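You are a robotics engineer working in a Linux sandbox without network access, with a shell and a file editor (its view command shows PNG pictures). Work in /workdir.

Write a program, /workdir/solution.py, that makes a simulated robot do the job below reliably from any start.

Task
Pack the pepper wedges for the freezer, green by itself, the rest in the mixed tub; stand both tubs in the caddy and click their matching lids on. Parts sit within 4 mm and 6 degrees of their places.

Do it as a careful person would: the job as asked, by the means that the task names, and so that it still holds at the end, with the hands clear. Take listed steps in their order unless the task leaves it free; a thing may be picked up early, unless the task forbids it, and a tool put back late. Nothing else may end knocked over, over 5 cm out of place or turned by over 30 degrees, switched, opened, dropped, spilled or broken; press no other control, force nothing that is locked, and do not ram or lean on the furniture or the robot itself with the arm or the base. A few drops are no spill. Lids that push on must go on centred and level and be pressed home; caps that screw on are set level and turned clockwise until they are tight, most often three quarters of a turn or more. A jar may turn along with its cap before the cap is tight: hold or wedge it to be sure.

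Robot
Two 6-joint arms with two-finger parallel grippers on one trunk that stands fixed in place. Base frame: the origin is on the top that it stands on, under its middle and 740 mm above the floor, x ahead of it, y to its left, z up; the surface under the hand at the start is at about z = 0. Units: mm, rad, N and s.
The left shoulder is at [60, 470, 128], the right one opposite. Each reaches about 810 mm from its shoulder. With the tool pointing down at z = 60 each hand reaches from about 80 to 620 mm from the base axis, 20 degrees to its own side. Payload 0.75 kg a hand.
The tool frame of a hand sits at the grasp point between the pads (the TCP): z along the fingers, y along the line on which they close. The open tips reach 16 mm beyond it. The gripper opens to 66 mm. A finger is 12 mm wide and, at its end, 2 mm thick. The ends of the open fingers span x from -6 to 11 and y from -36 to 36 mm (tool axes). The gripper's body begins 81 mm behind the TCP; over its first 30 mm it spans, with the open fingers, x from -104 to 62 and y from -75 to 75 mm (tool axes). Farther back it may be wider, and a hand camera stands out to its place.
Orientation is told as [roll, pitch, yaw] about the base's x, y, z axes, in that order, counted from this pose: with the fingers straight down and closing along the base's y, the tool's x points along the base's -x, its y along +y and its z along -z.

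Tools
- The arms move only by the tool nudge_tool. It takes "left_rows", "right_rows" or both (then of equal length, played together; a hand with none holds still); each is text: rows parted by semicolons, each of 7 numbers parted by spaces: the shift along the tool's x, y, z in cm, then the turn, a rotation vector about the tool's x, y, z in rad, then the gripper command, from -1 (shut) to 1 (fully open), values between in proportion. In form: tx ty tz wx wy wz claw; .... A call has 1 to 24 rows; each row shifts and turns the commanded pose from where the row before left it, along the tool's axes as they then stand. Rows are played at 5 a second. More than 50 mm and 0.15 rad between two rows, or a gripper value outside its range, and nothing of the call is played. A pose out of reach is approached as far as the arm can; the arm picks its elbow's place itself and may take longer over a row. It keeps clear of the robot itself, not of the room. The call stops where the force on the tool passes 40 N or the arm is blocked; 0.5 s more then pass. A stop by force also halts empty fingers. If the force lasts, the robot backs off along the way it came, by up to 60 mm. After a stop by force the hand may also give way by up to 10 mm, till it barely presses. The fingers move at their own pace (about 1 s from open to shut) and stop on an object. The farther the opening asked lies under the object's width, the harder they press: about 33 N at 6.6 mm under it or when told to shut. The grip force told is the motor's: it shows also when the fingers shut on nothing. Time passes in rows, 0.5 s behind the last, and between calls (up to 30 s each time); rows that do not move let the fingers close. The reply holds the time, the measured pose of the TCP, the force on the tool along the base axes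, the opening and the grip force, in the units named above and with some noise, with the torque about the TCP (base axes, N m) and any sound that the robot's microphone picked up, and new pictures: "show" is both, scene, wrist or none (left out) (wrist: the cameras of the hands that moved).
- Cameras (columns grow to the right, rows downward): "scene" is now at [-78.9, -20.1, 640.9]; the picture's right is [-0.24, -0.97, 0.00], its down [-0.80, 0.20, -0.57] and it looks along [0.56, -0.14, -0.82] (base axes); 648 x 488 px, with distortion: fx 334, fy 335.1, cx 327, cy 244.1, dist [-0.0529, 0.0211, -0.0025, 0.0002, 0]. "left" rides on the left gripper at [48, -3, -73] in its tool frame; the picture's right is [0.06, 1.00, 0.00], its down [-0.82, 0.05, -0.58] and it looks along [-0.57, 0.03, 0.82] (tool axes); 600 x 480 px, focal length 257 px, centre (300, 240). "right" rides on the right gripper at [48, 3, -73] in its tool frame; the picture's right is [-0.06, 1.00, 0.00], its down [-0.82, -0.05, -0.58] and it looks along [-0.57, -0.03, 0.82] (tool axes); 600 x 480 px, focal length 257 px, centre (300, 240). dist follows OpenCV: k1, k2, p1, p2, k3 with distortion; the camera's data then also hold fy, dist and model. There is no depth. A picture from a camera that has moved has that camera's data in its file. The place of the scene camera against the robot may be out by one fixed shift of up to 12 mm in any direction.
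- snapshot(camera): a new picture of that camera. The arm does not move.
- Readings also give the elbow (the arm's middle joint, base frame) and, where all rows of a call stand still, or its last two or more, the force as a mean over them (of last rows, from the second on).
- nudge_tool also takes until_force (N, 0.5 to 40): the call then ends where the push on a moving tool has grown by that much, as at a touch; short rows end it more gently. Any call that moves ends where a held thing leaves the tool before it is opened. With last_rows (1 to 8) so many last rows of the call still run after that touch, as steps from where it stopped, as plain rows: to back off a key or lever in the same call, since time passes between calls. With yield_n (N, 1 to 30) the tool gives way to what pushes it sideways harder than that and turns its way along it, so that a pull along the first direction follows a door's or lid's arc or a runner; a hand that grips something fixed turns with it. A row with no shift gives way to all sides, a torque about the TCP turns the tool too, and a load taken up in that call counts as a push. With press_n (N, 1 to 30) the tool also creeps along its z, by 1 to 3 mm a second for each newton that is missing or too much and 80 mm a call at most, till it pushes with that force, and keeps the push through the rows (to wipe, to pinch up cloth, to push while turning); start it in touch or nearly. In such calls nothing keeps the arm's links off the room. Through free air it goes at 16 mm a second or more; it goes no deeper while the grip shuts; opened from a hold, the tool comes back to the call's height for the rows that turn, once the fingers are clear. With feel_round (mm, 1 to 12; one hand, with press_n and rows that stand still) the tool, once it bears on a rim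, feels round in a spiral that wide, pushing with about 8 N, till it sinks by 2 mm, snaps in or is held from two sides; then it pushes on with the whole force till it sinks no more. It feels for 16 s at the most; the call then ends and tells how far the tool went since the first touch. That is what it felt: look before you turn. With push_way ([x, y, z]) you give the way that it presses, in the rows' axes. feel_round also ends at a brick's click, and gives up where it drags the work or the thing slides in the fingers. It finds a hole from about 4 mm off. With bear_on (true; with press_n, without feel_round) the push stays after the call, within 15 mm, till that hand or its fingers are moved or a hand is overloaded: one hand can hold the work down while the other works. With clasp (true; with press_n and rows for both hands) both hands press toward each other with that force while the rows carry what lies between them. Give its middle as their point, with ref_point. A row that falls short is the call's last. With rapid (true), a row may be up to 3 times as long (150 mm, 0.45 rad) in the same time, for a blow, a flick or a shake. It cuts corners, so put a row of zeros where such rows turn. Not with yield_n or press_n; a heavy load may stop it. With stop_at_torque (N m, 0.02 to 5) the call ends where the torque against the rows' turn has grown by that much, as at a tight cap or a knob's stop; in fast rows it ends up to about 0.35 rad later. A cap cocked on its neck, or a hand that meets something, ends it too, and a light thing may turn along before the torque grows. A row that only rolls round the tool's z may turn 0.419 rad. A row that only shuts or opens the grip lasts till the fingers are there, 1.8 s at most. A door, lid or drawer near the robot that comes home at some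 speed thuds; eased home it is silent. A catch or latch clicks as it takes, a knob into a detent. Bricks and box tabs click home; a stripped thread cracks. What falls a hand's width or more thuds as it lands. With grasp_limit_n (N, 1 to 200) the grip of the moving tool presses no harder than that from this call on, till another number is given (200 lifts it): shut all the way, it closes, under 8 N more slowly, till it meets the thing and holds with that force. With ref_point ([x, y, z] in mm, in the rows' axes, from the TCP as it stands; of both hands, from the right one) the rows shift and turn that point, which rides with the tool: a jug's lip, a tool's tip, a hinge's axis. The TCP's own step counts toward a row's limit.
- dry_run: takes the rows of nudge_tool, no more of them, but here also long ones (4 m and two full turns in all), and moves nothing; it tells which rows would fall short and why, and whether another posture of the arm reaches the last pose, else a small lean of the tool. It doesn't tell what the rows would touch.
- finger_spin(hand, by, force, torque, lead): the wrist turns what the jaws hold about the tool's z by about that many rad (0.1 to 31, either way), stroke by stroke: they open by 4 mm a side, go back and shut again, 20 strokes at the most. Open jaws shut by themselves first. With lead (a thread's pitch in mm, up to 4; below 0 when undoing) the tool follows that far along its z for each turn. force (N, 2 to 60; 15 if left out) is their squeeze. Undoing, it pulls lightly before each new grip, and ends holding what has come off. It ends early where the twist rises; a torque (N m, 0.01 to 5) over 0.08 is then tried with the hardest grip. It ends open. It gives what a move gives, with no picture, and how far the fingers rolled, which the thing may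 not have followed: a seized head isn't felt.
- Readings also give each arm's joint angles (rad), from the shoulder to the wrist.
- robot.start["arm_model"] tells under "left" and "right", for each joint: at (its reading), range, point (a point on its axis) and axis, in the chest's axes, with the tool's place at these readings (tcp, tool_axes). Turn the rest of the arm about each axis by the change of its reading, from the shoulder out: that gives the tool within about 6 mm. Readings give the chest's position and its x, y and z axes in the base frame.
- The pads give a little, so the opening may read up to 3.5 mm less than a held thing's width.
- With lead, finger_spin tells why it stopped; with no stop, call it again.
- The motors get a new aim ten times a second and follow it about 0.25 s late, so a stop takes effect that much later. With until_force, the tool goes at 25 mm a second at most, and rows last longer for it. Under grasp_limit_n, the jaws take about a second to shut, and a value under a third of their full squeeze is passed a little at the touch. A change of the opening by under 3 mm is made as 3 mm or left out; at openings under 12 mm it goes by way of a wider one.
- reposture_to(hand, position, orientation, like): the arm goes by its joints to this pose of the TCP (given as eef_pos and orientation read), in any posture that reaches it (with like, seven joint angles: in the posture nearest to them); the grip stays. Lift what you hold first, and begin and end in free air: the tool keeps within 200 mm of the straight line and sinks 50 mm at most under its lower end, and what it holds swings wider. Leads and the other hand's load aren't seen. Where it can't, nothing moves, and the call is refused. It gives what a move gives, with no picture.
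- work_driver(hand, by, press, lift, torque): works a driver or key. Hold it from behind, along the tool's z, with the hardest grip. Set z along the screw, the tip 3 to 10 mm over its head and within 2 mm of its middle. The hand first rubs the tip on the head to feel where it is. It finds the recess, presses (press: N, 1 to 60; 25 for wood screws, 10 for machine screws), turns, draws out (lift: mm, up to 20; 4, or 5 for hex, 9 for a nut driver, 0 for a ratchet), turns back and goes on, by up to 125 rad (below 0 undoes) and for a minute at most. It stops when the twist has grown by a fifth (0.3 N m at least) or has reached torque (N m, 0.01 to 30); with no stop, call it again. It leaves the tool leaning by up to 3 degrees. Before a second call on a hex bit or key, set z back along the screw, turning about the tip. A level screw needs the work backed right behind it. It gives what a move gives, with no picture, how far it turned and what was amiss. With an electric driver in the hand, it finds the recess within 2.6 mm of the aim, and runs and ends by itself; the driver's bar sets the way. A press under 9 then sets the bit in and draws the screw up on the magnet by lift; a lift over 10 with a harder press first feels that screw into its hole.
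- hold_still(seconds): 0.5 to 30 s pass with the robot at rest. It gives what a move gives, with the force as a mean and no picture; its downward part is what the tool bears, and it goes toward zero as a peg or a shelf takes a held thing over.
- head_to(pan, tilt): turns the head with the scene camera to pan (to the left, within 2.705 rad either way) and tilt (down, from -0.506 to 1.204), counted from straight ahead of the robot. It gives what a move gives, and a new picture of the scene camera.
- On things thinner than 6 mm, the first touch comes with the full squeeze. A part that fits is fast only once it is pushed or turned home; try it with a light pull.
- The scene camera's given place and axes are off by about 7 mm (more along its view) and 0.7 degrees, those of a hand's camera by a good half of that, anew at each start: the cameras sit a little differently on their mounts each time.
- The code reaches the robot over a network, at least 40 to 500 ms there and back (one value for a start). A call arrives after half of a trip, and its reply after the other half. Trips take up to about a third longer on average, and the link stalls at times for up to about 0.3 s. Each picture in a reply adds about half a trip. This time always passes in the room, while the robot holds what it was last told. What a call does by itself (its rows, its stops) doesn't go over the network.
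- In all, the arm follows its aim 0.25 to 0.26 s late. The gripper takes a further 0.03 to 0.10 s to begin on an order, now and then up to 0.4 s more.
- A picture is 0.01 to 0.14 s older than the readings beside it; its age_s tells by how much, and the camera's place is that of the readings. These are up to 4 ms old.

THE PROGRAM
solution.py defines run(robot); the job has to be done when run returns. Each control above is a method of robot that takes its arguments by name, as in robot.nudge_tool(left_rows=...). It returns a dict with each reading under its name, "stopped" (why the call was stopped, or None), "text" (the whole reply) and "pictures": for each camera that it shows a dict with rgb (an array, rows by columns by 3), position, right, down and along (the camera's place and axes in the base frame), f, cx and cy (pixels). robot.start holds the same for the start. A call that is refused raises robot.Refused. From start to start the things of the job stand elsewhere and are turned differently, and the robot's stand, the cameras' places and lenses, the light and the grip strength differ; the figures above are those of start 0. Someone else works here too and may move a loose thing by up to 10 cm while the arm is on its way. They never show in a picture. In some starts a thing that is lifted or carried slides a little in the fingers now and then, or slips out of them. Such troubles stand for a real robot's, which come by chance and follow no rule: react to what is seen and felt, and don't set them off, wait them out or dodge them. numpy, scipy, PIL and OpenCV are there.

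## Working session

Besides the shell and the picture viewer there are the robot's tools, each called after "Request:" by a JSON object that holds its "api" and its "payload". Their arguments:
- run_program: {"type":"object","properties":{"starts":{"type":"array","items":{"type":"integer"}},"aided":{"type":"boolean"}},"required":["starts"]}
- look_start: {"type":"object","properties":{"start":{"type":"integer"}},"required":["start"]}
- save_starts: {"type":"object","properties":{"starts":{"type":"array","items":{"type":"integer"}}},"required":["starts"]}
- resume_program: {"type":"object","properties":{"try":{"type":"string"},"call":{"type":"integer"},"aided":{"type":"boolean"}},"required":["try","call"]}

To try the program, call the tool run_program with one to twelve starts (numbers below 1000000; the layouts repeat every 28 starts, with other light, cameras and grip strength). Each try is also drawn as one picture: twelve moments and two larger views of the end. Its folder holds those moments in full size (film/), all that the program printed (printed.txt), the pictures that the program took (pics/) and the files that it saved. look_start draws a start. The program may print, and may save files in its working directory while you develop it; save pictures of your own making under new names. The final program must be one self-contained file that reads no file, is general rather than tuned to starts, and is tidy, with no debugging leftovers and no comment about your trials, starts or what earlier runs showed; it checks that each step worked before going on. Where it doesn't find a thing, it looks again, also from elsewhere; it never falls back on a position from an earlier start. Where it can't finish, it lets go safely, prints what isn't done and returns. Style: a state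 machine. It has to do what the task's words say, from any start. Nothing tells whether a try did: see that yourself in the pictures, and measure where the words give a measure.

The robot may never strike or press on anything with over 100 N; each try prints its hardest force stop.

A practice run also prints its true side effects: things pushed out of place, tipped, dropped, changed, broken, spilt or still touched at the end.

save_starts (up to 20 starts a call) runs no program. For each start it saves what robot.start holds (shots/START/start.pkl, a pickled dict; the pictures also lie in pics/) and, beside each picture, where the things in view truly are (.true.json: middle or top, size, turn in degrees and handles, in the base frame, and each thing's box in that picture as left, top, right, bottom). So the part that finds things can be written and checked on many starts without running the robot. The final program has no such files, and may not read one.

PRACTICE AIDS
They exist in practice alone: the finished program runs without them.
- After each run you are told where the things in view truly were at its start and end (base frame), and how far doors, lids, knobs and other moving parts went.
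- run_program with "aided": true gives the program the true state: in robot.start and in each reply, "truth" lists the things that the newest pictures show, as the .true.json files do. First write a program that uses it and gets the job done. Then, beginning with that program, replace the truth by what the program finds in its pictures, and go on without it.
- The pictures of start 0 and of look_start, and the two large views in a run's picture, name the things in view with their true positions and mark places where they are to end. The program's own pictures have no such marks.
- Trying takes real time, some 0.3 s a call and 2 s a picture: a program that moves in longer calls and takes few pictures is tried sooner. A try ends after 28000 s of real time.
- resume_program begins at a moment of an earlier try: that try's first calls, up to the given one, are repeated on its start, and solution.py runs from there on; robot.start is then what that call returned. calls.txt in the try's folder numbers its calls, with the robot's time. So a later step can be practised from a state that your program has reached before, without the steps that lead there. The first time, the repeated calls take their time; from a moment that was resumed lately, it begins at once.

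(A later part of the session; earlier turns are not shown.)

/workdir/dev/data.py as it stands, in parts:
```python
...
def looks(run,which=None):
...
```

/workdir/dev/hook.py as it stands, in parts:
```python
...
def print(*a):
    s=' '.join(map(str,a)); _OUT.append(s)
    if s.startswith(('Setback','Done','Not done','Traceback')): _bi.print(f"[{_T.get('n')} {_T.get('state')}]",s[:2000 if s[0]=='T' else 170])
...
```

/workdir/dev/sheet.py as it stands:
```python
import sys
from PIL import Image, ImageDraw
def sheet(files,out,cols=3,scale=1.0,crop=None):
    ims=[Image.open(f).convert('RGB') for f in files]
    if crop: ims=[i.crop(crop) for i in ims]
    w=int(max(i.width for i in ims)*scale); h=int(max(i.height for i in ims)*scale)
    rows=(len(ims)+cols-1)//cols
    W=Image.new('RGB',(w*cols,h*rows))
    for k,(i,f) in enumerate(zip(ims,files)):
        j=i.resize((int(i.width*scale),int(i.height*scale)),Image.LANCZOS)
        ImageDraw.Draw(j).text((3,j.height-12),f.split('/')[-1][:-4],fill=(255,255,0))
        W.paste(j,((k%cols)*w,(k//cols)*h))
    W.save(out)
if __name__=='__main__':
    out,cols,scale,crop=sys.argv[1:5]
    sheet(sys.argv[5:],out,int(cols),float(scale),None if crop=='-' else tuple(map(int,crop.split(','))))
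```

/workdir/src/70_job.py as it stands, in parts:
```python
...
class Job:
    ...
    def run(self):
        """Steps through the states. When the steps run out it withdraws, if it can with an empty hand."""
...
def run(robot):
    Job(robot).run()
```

View /workdir/tmp/a.png

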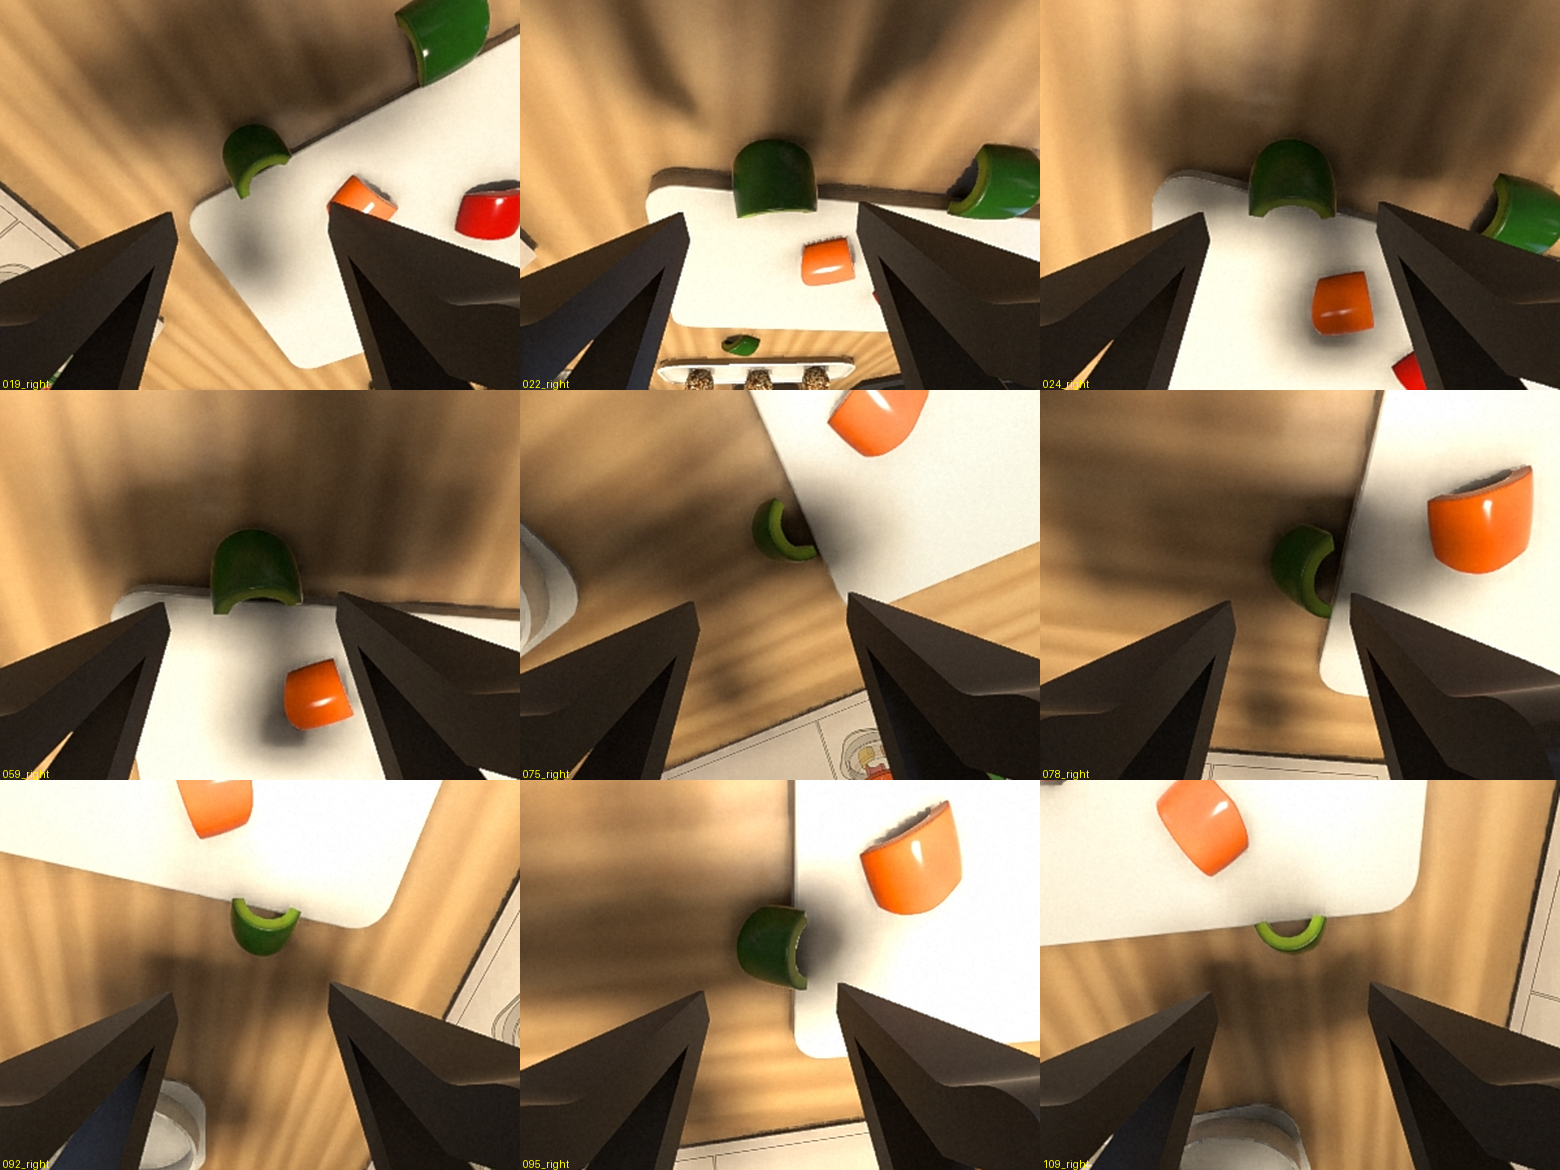

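```bash
cd /workdir; awk '/^\[8[0-9]\]/{p=1} p{print} /^\[26[0-9]\]/{exit}' runs/021_start12/trace.txt | grep -v -e '^   ! ' -e 'to \[ *280\. ' -e 'grip (8' -e 'grip (0,) ' -e 'recover' -e 'survey'| cut -c1-140 | awk 'NR<=150'; grep -B16 '^Setback' runs/021_start11/trace.txt | cut -c1-140
```

```text
[83] t=155 relay_wedge left 
     84 to [200.   20.   55.5] 5 miss [ 1.6 -0.7  2.3] 0.3 lean 0 tw -0.6 F [1.4, -2.7, 5.1]
     85 to [200.   20.   34.5] 1 miss [ 1.  -1.2  1.8] 0.3 lean 0 tw -0.6 F [1.5, -4.1, 4.8]
     86 to [200.   20.   30.5] 1 miss [-0.3  0.2  1. ] 0.3 lean 0 tw -0.6 F [2.0, -3.3, 5.4]
     grip (40.1,) 40.1
     88 to [199.4  20.6  65.9] 1 miss [-1.  -0.1 -0.6] 0.2 lean 0 tw -0.6 F [0.8, 1.7, -9.1]
[88] t=166 pick_wedge left ('mixed', array([484.8, 124.2,  12. ]))
     89 to [463.3 137.  105. ] 2 miss [-3.2 -0.6 -0.3] 0.4 lean 0 tw -1.2 F [-18.2, 15.5, -4.9]
     wedge [494.7 123.1   6.9] axis z 0.0 crown z 1.0 misfit 0.6 (array([-0.3, -0.9, -1.1]), [0.0, 15.0])
     91 to [469.2 134.6  59.9] 3 miss [ 1.7  0.8 -0.7] 0.4 lean 25 tw -2.6 F [2.6, -4.0, 6.0]
     wedge [493.  119.6   6.9] axis z 0.0 crown z 1.0 misfit 0.3 (array([-2. , -4.4, -1.1]), [0.0, 15.0])
     93 to [475.4 129.8  62.4] 3 miss [1.7 0.9 1. ] 0.6 lean 17 tw -2.6 F [3.7, -2.4, 6.1]
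     wedge [493.3 122.    6.9] axis z 0.0 crown z 1.0 misfit 0.4 (array([-1.7, -2. , -1.1]), [0.0, 15.0])
     95 to [475.9 129.6  40.9] 1 miss [ 0.9 -1.4  1. ] 0.4 lean 25 tw -2.6 F [15.7, -12.7, -3.3]
     96 to [482.3 126.4  25.4] 1 miss [2.  0.6 1.8] 0.3 lean 25 tw -2.6 F [-11.5, 10.6, 3.7]
     97 to [483.9 125.7  21.8] 1 miss [ 2.2 -0.1  5.1] 0.9 lean 25 tw -2.6 F [-8.0, 9.0, 5.6]
     grip (0, 6) 22.4
     99 to [486.4 123.6  57.4] 1 miss [-3.4  0.2 -0.2] 0.6 lean 26 tw -2.6 F [1.3, -1.1, -8.0]
Setback: the load has slipped out
     102 to [468.6 130.9  91.8] 1 miss [-2.8  0.3 -3.3] 0.4 lean 25 tw -2.6 F [9.2, -9.1, -4.2]
     wedges [('m', 488, 121, 10), ('m', 314, 35, 1), ('g', 255, 24, 4), ('g', 210, -43, 1), ('g', 211, 32, 8)] leaflets [array([479.4, 502.7
[105] t=203 pick_wedge right ('green', array([209.6, -42.6,  12. ]))
     106 to [209.6 -42.6 105. ] 2 miss [-2.5  0.8 -3.2] 1.0 lean 0 tw -0.0 F [-3.8, -15.9, -2.8]
     level tilt [3.1 1.1 0. ] rise -1.1 trust 7 merit 0.68
     wedge [207.3 -30.4   6.9] axis z 0.0 crown z 1.0 misfit 0.6 (array([-3.7, 13.6, -1.1]), [0.0, 15.0])
     108 to [208.6 -27.7  62.5] 2 miss [ 2.3 -1.8 -4.9] 0.6 lean 0 tw -0.1 F [1.9, 3.4, 5.7]
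     level tilt [3.  1.1 0. ] rise -1.6 trust 10 merit 0.64
     wedge [206.9 -31.7   6.9] axis z 0.0 crown z 1.0 misfit 0.5 (array([-4.1, 12.3, -1.1]), [0.0, 15.0])
     110 to [208.1 -28.9  41.5] 1 miss [-0.5  0.7 -3.3] 0.2 lean 0 tw -0.1 F [1.1, 3.5, 5.9]
     111 to [208.1 -28.9  24.5] 1 miss [-1.   0.1 -2. ] 0.4 lean 0 tw -0.1 F [-0.7, 0.9, 5.0]
     112 to [208.1 -28.9  20.5] 1 miss [-0.1 -0.3 -0.5] 0.1 lean 0 tw -0.1 F [-0.1, 3.9, 3.5]
     grip (0, 6) 26.2
     114 to [208.1 -29.4  49.7] 1 miss [0.2 0.9 0.9] 0.4 lean 0 tw -0.1 F [-0.3, -0.3, -8.6]
[114] t=218 drop_wedge right 
     115 to [ 204.1 -302.9  125. ] 2 miss [-2.8 -1.2 -1.1] 0.4 lean 0 tw -0.0 F [6.6, 10.4, 0.2]
     level tilt [1.  3.5 0. ] rise -0.2 trust 5 merit 0.56
     sight green tub True [ 203.5 -302.    -0.1] [2.5 5. ] merit 0.56 
     117 to [ 192.5 -315.    82.9] 1 miss [-0.9  1.8 -0.4] 0.5 lean 0 tw -0.0 F [1.6, -1.0, 5.9]
     118 to [ 192.5 -315.    44.9] 1 miss [-0.3 -0.3  1.1] 0.1 lean 0 tw -0.0 F [-1.2, 1.4, 7.7]
     grip (34.2,) 34.2
     120 to [ 191.6 -315.9  125.5] 1 miss [-0.5  0.5  1.2] 0.5 lean 0 tw 0.0 F [2.6, 1.3, -10.4]
     level tilt [0.3 3.3 0. ] rise 0.6 trust 5 merit 0.51
     sight green tub True [ 204.2 -302.2   -0.6] [3.2 4.8] merit 0.51 
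[121] t=229 pick_wedge right ('mixed', array([313.8,  35. ,  12. ]))
     122 to [313.8  35.  105. ] 2 miss [-2.   1.9  2.4] 0.3 lean 7 tw 0.0 F [-11.5, -22.1, -4.8]
     level tilt [1.8 2.1 0. ] rise 0.8 trust 5 merit 0.67
     wedge [309.3  47.3  16.9] axis z 0.0 crown z 1.0 misfit 0.5 (array([-2.7, 12.3, -1.1]), [10.0, 25.0])
     124 to [309.   45.9  73.1] 2 miss [0.2 1.1 1.6] 0.3 lean 5 tw -0.1 F [-9.1, -22.9, -1.5]
     level tilt [2.3 2.2 0. ] rise 0.7 trust 6 merit 0.60
     wedge [308.9  46.   16.9] axis z 0.0 crown z 1.0 misfit 0.4 (array([-3.1, 11. , -1.1]), [10.0, 25.0])
     126 to [309.4  46.5  52.1] 1 miss [1.1 1.4 0.1] 0.4 lean 4 tw -0.1 F [2.0, 5.1, 6.0]
     127 to [309.9  47.5  35.1] 1 miss [0.6 1.1 0.2] 0.3 lean 4 tw -0.1 F [3.1, 4.0, 4.8]
     128 to [310.   47.8  31.1] 1 miss [0.8 1.4 0. ] 0.3 lean 4 tw -0.1 F [2.5, 3.2, 4.7]
     grip (0, 6) 25.3
     130 to [309.7  49.4  60. ] 1 miss [0.6 1.2 0.3] 0.1 lean 4 tw -0.1 F [-1.1, -1.7, -8.5]
[130] t=244 drop_wedge right 
     131 to [ 414.6 -267.4  125. ] 2 miss [-2.5 -2.3 -0.1] 0.8 lean 0 tw -0.3 F [14.2, 7.9, -1.6]
     level tilt [0.5 4.5 0. ] rise -0.6 trust 4 merit 0.54
     sight mixed tub True [ 413.4 -271.3    0.1] [0.4 0.7] merit 0.54 
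     133 to [ 413.1 -255.1   88.1] 1 miss [0.3 0.4 0.2] 0.3 lean 0 tw 0.7 F [2.2, 1.3, 6.2]
     134 to [ 413.1 -255.1   50.1] 1 miss [-0.3 -0.2  0.1] 0.4 lean 0 tw 0.7 F [1.9, 1.3, 5.5]
     grip (33.3,) 33.3
     136 to [ 412.3 -254.7  124.6] 1 miss [-1.4 -2.   1.4] 0.1 lean 0 tw 0.7 F [0.0, 0.6, -8.9]
     level tilt [0.2 4.  0. ] rise -0.2 trust 9 merit 0.63
     sight mixed tub True [ 413.3 -269.6   -0.2] [0.3 2.4] merit 0.63 
[137] t=257 pick_wedge right ('green', array([198.8,  44.4,  23.3]))
     138 to [198.8  44.4 105. ] 2 miss [ 1.   0.2 -1.5] 0.6 lean 4 tw 0.0 F [-6.4, -23.5, -4.4]
     level tilt [2.3 2.2 0. ] rise 2.4 trust 13 merit 0.77
     wedge [198.5  44.   23.3] axis z 1.0 crown z 0.0 misfit 0.3 (array([-3.5, 12. ,  0.3]), [10.0, 37.0])
     140 to [199.3  44.9  72.1] 2 miss [ 0.6  0.4 -0.9] 0.3 lean 4 tw 1.4 F [0.6, 4.6, 6.0]
     level tilt [2.3 1.7 0. ] rise 2.4 trust 5 merit 0.53
     wedge [195.   44.2  23.3] axis z 1.0 crown z 0.0 misfit 0.7 (array([-7. , 12.2,  0.3]), [10.0, 37.0])
     142 to [195.1  45.3  51.3] 1 miss [ 1.3  1.2 -0.7] 0.4 lean 5 tw 1.3 F [1.7, 4.0, 5.0]
     143 to [193.6  45.8  34.4] 1 miss [-1.2 -1.3 -2. ] 0.6 lean 5 tw 1.3 F [1.9, 4.5, 5.9]
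     144 to [193.3  46.   30.4] 1 miss [-0.5 -0.3  0.1] 0.1 lean 5 tw 1.3 F [0.2, 1.0, 4.4]
     grip (0, 6) 9.9
     146 to [192.7  45.6  59.7] 1 miss [-0.7 -0.5  1. ] 0.3 lean 5 tw 1.3 F [-1.3, -1.3, -8.6]
[146] t=274 drop_wedge right 
     148 to [ 204.2 -302.2  125. ] 4 miss [-2.4  0.4 -2.2] 0.5 lean 0 tw -0.0 F [7.3, 11.6, -0.1]
     level tilt [1.  3.7 0. ] rise -0.2 trust 6 merit 0.55
     sight green tub True [ 203.3 -302.4    0.1] [2.3 4.6] merit 0.55 
     150 to [ 218.3 -284.9   83.1] 1 miss [-0.8 -2.1 -1.6] 0.6 lean 0 tw -0.0 F [0.9, 1.0, 6.5]
     151 to [ 218.3 -284.9   45.1] 1 miss [ 0.8 -1.4 -0.9] 0.2 lean 0 tw -0.0 F [0.6, 1.0, 6.6]
     grip (17.9,) 17.9
     153 to [ 219.1 -286.1  123.6] 1 miss [-1.3  0.4 -1. ] 0.5 lean 0 tw 0.0 F [1.1, 2.1, -9.6]
     level tilt [0.3 3.5 0. ] rise -0.8 trust 9 merit 0.54
     sight green tub True [ 203.1 -302.4    0.4] [2.1 4.6] merit 0.54 
Setback: the wedge does not show in the green tub
     wedges [('m', 488, 121, 9), ('g', 255, 24, 3)] leaflets [array([479.4, 502.8]), array([ 480.4, -109.9])]
[156] t=294 pick_wedge right ('green', array([254.9,  24.4,  12. ]))
     157 to [254.9  24.4 105. ] 2 miss [-1.5 -1.6 -1. ] 0.4 lean 0 tw -0.0 F [-7.5, -22.3, -3.6]
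     level tilt [2.3 1.6 0. ] rise 0.5 trust 8 merit 0.79
     wedge [247.8  36.8  16.9] axis z 0.0 crown z 1.0 misfit 0.4 (array([-3.2, 11.8, -1.1]), [10.0, 25.0])
     159 to [248.8  39.6  72.5] 2 miss [-0.9  0.6 -1.6] 0.2 lean 0 tw 0.0 F [-7.4, -21.3, -1.4]
     level tilt [2.2 2.2 0. ] rise 1.5 trust 12 merit 0.78
     wedge [247.3  36.1  16.9] axis z 0.0 crown z 1.0 misfit 0.4 (array([-3.7, 11.1, -1.1]), [10.0, 25.0])
     161 to [248.3  39.   51.5] 1 miss [-0.9 -0.2 -0.7] 0.2 lean 0 tw 0.0 F [1.1, 5.4, 6.0]
     162 to [248.3  39.   34.5] 1 miss [ 1.6 -1.8 -1.9] 1.0 lean 0 tw 0.0 F [-4.7, -12.4, 2.6]
     163 to [248.3  39.   30.5] 1 miss [2.3 1.5 0.8] 0.3 lean 0 tw 0.0 F [7.4, 19.2, -2.7]
     grip (0, 6) 25.7
     165 to [250.7  40.9  62. ] 1 miss [-0.4 -0.5 -1.4] 0.6 lean 1 tw 0.0 F [0.0, -2.8, -7.8]
[165] t=309 drop_wedge right 
     166 to [ 204.2 -302.9  125. ] 2 miss [-0.7  0.  -1.8] 0.3 lean 0 tw -0.0 F [7.0, 10.8, -0.1]
     level tilt [0.9 3.7 0. ] rise -0.2 trust 5 merit 0.56
     sight green tub True [ 203.4 -302.5   -0. ] [2.4 4.5] merit 0.56 
     168 to [ 215.8 -288.1   83. ] 1 miss [-0.6 -2.3 -1. ] 0.5 lean 0 tw -0.0 F [1.2, 0.2, 7.0]
     169 to [ 215.8 -288.1   45. ] 1 miss [-1.   0.2  0.7] 0.2 lean 0 tw -0.0 F [1.2, -0.8, 12.6]
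     grip (33.7,) 33.7
     171 to [ 214.6 -288.   124.5] 1 miss [-1.1 -2.1  0.4] 0.6 lean 0 tw -0.0 F [0.8, 1.7, -9.9]
     level tilt [0.3 3.3 0. ] rise -0.7 trust 10 merit 0.61
     sight green tub True [ 203.6 -302.4    0.3] [2.6 4.6] merit 0.61 
[173] t=324 pick_wedge left ('mixed', array([488.1, 121.1,  12. ]))
     175 to [466.7 134.1 105. ] 2 miss [ 2.1  0.2 -6.6] 0.9 lean 0 tw -2.4 F [-18.9, 16.0, -3.8]
     wedge [499.2 122.9   6.9] axis z 0.0 crown z 1.0 misfit 0.5 (array([ 1.2,  0.9, -1.1]), [0.0, 15.0])
     179 to [501.4 148.2  56.3] 5 miss [ 2.  -0.7 -5.2] 0.5 lean 24 tw 2.0 F [3.9, -3.0, 5.8]
     wedge [496.8 121.5   6.9] axis z 0.0 crown z 1.0 misfit 0.4 (array([-1.2, -0.5, -1.1]), [0.0, 15.0])
     181 to [498.3 138.2  37.1] 1 miss [-4.2 -0.7 -7.7] 1.0 lean 24 tw 2.0 F [0.0, 0.6, 4.4]
     182 to [498.  135.2  30.3] 1 miss [-0.3  0.3 -2.8] 0.5 lean 24 tw 2.0 F [-16.3, 9.9, 1.9]
     183 to [498.  135.2  30.3] 1 miss [ 0.6 -0.3 -2.4] 0.1 lean 24 tw 2.0 F [18.6, -10.0, -4.2]
     184 to [498.  135.2  30.3] 1 miss [ 0.5 -0.1 -1.7] 0.1 lean 24 tw 2.0 F [18.8, -11.2, -3.6]
     185 to [498.  135.2  30.3] 1 miss [-1.3  0.4 -1.8] 0.5 lean 24 tw 2.0 F [14.0, -8.9, -5.8]
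     186 to [498.  135.2  30.3] 1 miss [-0.5  0.5 -1.4] 0.3 lean 24 tw 2.0 F [14.3, -8.2, -3.7]
     187 to [497.7 131.3  21.6] 1 miss [0.6 0.3 0.7] 0.3 lean 24 tw 2.0 F [-15.0, 9.8, 2.0]
     188 to [497.5 129.6  17.9] 1 miss [0.9 1.6 0.7] 0.1 lean 24 tw 2.0 F [-14.7, 9.3, 1.3]
     grip (0, 6) 27.5
Setback: the left hand stopped in row 4 (left hand): the held thing left the tool; the commanded pose is now the measured one
     193 to [498.4 149.9  90.8] 1 miss [-1.   1.5 -1.5] 0.8 lean 24 tw 2.0 F [-2.9, 0.9, -8.5]
     wedges [('m', 488, 121, 11)] leaflets [array([479.4, 503.6]), array([ 480.4, -110. ])]
[195] t=371 pick_wedge left ('mixed', array([488.4, 120.7,  12. ]))
     197 to [467.  133.7 105. ] 2 miss [-0.5  0.9 -3.1] 0.5 lean 0 tw -2.4 F [-17.7, 16.5, -4.3]
     wedge [500.5 122.2   6.9] axis z 0.0 crown z 1.0 misfit 0.4 (array([ 0.5,  1.2, -1.1]), [0.0, 15.0])
     201 to [502.7 147.4  56.3] 5 miss [1.9 0.7 0.1] 0.2 lean 24 tw 2.0 F [3.4, -2.0, 5.2]
     wedge [498.1 120.6   6.9] axis z 0.0 crown z 1.0 misfit 0.4 (array([-1.9, -0.4, -1.1]), [0.0, 15.0])
     203 to [499.6 137.3  37.1] 1 miss [ 0.  -0.5 -2.2] 0.4 lean 24 tw 2.0 F [4.6, -0.8, 5.3]
     204 to [499.  130.4  21.6] 1 miss [-2.5 -0.4 -3. ] 0.4 lean 24 tw 2.0 F [-0.6, 1.0, 3.6]
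     205 to [498.8 128.8  17.9] 1 miss [ 0.3 -0.2  0.8] 0.1 lean 24 tw 2.0 F [-17.3, 11.2, 1.1]
     grip (0, 6) 27.4
Setback: the left hand stopped in row 4 (left hand): the held thing left the tool; the commanded pose is now the measured one
     210 to [499.4 151.5  90.4] 1 miss [ 0.8  0.5 -2.8] 0.6 lean 24 tw 2.0 F [5.1, -2.5, -6.3]
     wedges [('m', 490, 120, 10)] leaflets [array([479.4, 502.5]), array([ 480.4, -109.7])]
[212] t=413 pick_wedge left ('mixed', array([489.5, 120.3,  12. ]))
     214 to [468.1 133.3 105. ] 2 miss [-1.4  2.3 -3.9] 0.8 lean 0 tw -2.4 F [-14.1, 13.0, -2.8]
     wedge [501.1 121.3   6.9] axis z 0.0 crown z 1.0 misfit 0.4 (array([ 1.1,  1.3, -1.1]), [0.0, 15.0])
     218 to [503.3 146.5  56.3] 5 miss [-1.2  2.  -2.2] 0.3 lean 24 tw 2.0 F [3.7, -2.3, 5.5]
     wedge [499.  119.7   6.9] axis z 0.0 crown z 1.0 misfit 0.4 (array([-1. , -0.3, -1.1]), [0.0, 15.0])
     220 to [500.5 136.4  37.1] 1 miss [-1.6 -1.8 -3. ] 0.4 lean 24 tw 2.0 F [-16.0, 10.5, 0.9]
     221 to [499.9 129.5  21.6] 1 miss [-1.1 -1.4 -0.8] 0.2 lean 24 tw 2.0 F [-11.5, 7.5, 2.4]
     222 to [499.7 127.8  17.9] 1 miss [-0.6  0.1 -0.4] 0.2 lean 24 tw 2.0 F [-10.2, 6.4, 2.7]
     grip (0, 6) 28.6
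Setback: the left hand stopped in row 5 (left hand): the held thing left the tool; the commanded pose is now the measured one
     grip (33.6,) 33.6
     151 to [279.7 -11.4  60.3] 1 miss [ 1.1 -1.2  5.2] 0.4 lean 0 tw -0.9 F [1.6, -4.5, -6.2]
[151] t=286 pick_wedge left ('green', array([454.7,  65.7,  16.9]))
     152 to [454.7  65.7 105. ] 2 miss [-0.6 -0.8  1.2] 0.2 lean 7 tw -0.6 F [-16.7, 16.6, -4.1]
     wedge [446.2  54.   16.9] axis z 0.0 crown z 1.0 misfit 0.5 (array([-0.8, -7. , -1.1]), [10.0, 25.0])
     154 to [427.8  67.9  73. ] 2 miss [-1.2 -0.6  1.2] 0.3 lean 25 tw -0.1 F [11.7, -13.4, -1.5]
     wedge [440.9  58.3  25.4] axis z 0.3 crown z 0.9 misfit 0.6 (array([-6.1, -2.7,  7.4]), [10.0, 25.0])
     157 to [435.1  74.5  70.8] 5 miss [-1.4  2.8 -4.3] 0.5 lean 16 tw 2.6 F [-9.9, 9.1, 2.3]
     level tilt [-1.8 -0.3  0. ] rise 1.5 trust 3 merit 0.68
     wedge [445.4  59.1  16.9] axis z 0.0 crown z 1.0 misfit 0.4 (array([-1.6, -1.9, -1.1]), [10.0, 25.0])
     160 to [427.  73.  73.] 5 miss [-1.   1.7 -1.3] 0.4 lean 25 tw -0.1 F [-5.6, 4.2, 3.2]
     wedge [442.5  58.2  25.4] axis z 0.3 crown z 0.9 misfit 0.6 (array([-4.5, -2.8,  7.4]), [10.0, 25.0])
     162 to [436.5  75.2  70.7] 2 miss [ 0.  -1.2  1.9] 0.5 lean 24 tw -0.5 F [-14.2, 10.4, -1.4]
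     wedge [443.5  55.3  16.9] axis z 0.0 crown z 1.0 misfit 0.7 (array([-3.5, -5.7, -1.1]), [10.0, 25.0])
     164 to [431.6  72.3  70.7] 2 miss [-0.3 -1.3  1.7] 0.3 lean 24 tw -0.2 F [13.8, -13.8, -2.8]
     wedge [445.6  53.   16.9] axis z 0.0 crown z 1.0 misfit 0.8 (array([-1.4, -8. , -1.1]), [10.0, 25.0])
Setback: the grasp keeps shifting
```

```bash
cd /workdir; python3 - <<'E'
exec(open('/workdir/dev/data.py').read())
import subprocess
Ls=looks('runs/021_start12'); F=[L['file'] for L in Ls if L['n'] in (90,92,94,149,154,180)]
print([(L['n'],L['state']) for L in Ls if 85<L['n']<185])
subprocess.run(['python3','dev/sheet.py','tmp/a.png','3','0.85','-']+F)
E
awk '/^\[24[0-9]\]/{p=1} p{print} /^\[27[0-9]\]/{exit}' runs/021_start12/trace.txt | grep -v -e '^   ! ' | cut -c1-140 | head -40
```

```text
[(90, 'pick_wedge'), (92, 'pick_wedge'), (94, 'pick_wedge'), (105, 'survey'), (107, 'pick_wedge'), (109, 'pick_wedge'), (116, 'drop_wedge'), (121, 'drop_wedge'), (123, 'pick_wedge'), (125, 'pick_wedge'), (132, 'drop_wedge'), (137, 'drop_wedge'), (139, 'pick_wedge'), (141, 'pick_wedge'), (149, 'drop_wedge'), (154, 'drop_wedge'), (156, 'survey'), (158, 'pick_wedge'), (160, 'pick_wedge'), (167, 'drop_wedge'), (172, 'drop_wedge'), (176, 'pick_wedge'), (180, 'pick_wedge')]
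[241] t=490 recover left 
     grip (0,) 0.2
     grip (8.2,) 8.2
     244 to [497.  147.5  90.1] 1 miss [ 1.1  0.6 -2. ] 0.3 lean 24 tw 2.1 F [4.9, -3.1, -6.1]
[244] t=496 survey left 
     245 to [280. 490. 260.] 2 miss [-3.8  0.6 -1.6] 0.4 lean 0 tw -0.1 F [11.9, -0.8, 8.5]
     wedges [('m', 490, 117, 11)] leaflets [array([479.5, 482.1]), array([ 480.4, -109.9])]
[246] t=502 pick_wedge left ('mixed', array([489.8, 117.1,  12. ]))
     248 to [468.5 130.3 105. ] 2 miss [ 0.6  0.3 -2.9] 0.3 lean 0 tw -2.4 F [-19.4, 16.6, -4.9]
     wedge [502.6 117.    6.9] axis z 0.0 crown z 1.0 misfit 0.5 (array([ 1.6,  1. , -1.1]), [0.0, 15.0])
     252 to [502.6 142.4  56.3] 5 miss [ 1.5  0.5 -0.4] 0.3 lean 24 tw 2.1 F [3.5, -2.0, 6.0]
     wedge [499.8 115.1   6.9] axis z 0.0 crown z 1.0 misfit 0.3 (array([-1.2, -0.9, -1.1]), [0.0, 15.0])
     254 to [499.8 131.9  37.1] 1 miss [-0.1  0.2 -0.8] 0.2 lean 24 tw 2.1 F [4.7, -2.1, 6.3]
     255 to [499.8 124.9  21.6] 1 miss [ 0.1 -0.2 -1.4] 0.2 lean 24 tw 2.1 F [-14.2, 9.4, 2.2]
     256 to [499.8 123.3  17.9] 1 miss [-0.7 -0.3 -3.2] 0.3 lean 24 tw 2.1 F [-2.8, 2.5, 4.4]
     grip (0, 6) 31.6
     258 to [499.2 122.2  44. ] 1 miss [-0.8  0.6 -1.2] 0.5 lean 24 tw 2.1 F [-2.0, 0.3, -8.8]
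[258] t=534 relay_wedge left 
     261 to [250.   20.   56.7] 5 miss [-0.5  1.2 -0.7] 0.7 lean 0 tw -0.8 F [2.0, -3.1, 5.1]
     262 to [250.   20.   35.7] 1 miss [ 0.5  0.8 -0.4] 0.3 lean 0 tw -0.8 F [0.8, -3.4, 6.0]
     263 to [250.   20.   31.7] 1 miss [ 0.3 -0.5  0.5] 0.1 lean 0 tw -0.8 F [0.9, -3.7, 6.4]
     grip (39.6,) 39.8
     265 to [249.7  19.3  66.9] 1 miss [ 0.4  0.4 -0.2] 0.3 lean 0 tw -0.8 F [-0.3, 1.6, -8.6]
     266 to [280. 490. 260.] 2 miss [-2.4  0.  -2.1] 0.7 lean 0 tw -0.1 F [-9.1, -2.9, -8.9]
[266] t=559 pick_wedge right ('mixed', array([251.7,  24.3,  21.9]))
     267 to [251.7  24.3 105. ] 2 miss [-0.8  0.7 -2.3] 0.7 lean 0 tw -0.0 F [-7.3, -22.0, -4.5]
     level tilt [2.3 1.7 0. ] rise 0.4 trust 9 merit 0.78
     wedge [247.6  36.8  16.9] axis z 0.0 crown z 1.0 misfit 0.5 (array([-2.4, 13.8, -1.1]), [10.0, 25.0])
     269 to [244.8  38.1  72.5] 2 miss [-2.4  2.8 -0.1] 0.5 lean 0 tw 1.5 F [-7.8, -21.7, -2.7]
     level tilt [2.2 1.8 0. ] rise 1.2 trust 9 merit 0.61
     wedge [244.9  35.8  16.9] axis z 0.0 crown z 1.0 misfit 0.4 (array([-5.1, 12.8, -1.1]), [10.0, 25.0])
     271 to [242.2  37.   51.5] 1 miss [-0.5  1.3  0.5] 0.3 lean 0 tw 1.5 F [1.0, 4.9, 6.6]
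     272 to [242.2  37.   34.5] 1 miss [ 0.7 -0.7 -1.4] 0.5 lean 0 tw 1.5 F [1.9, 4.0, 4.6]
     273 to [242.2  37.   30.5] 1 miss [ 0.8 -0.4 -0.5] 0.3 lean 0 tw 1.5 F [1.4, 2.0, 5.2]
     grip (0, 6) 25.7
     275 to [241.7  36.7  59.2] 1 miss [-0.2 -0.1 -0.2] 0.5 lean 0 tw 1.5 F [0.7, -1.0, -8.7]
[275] t=576 drop_wedge right 
```

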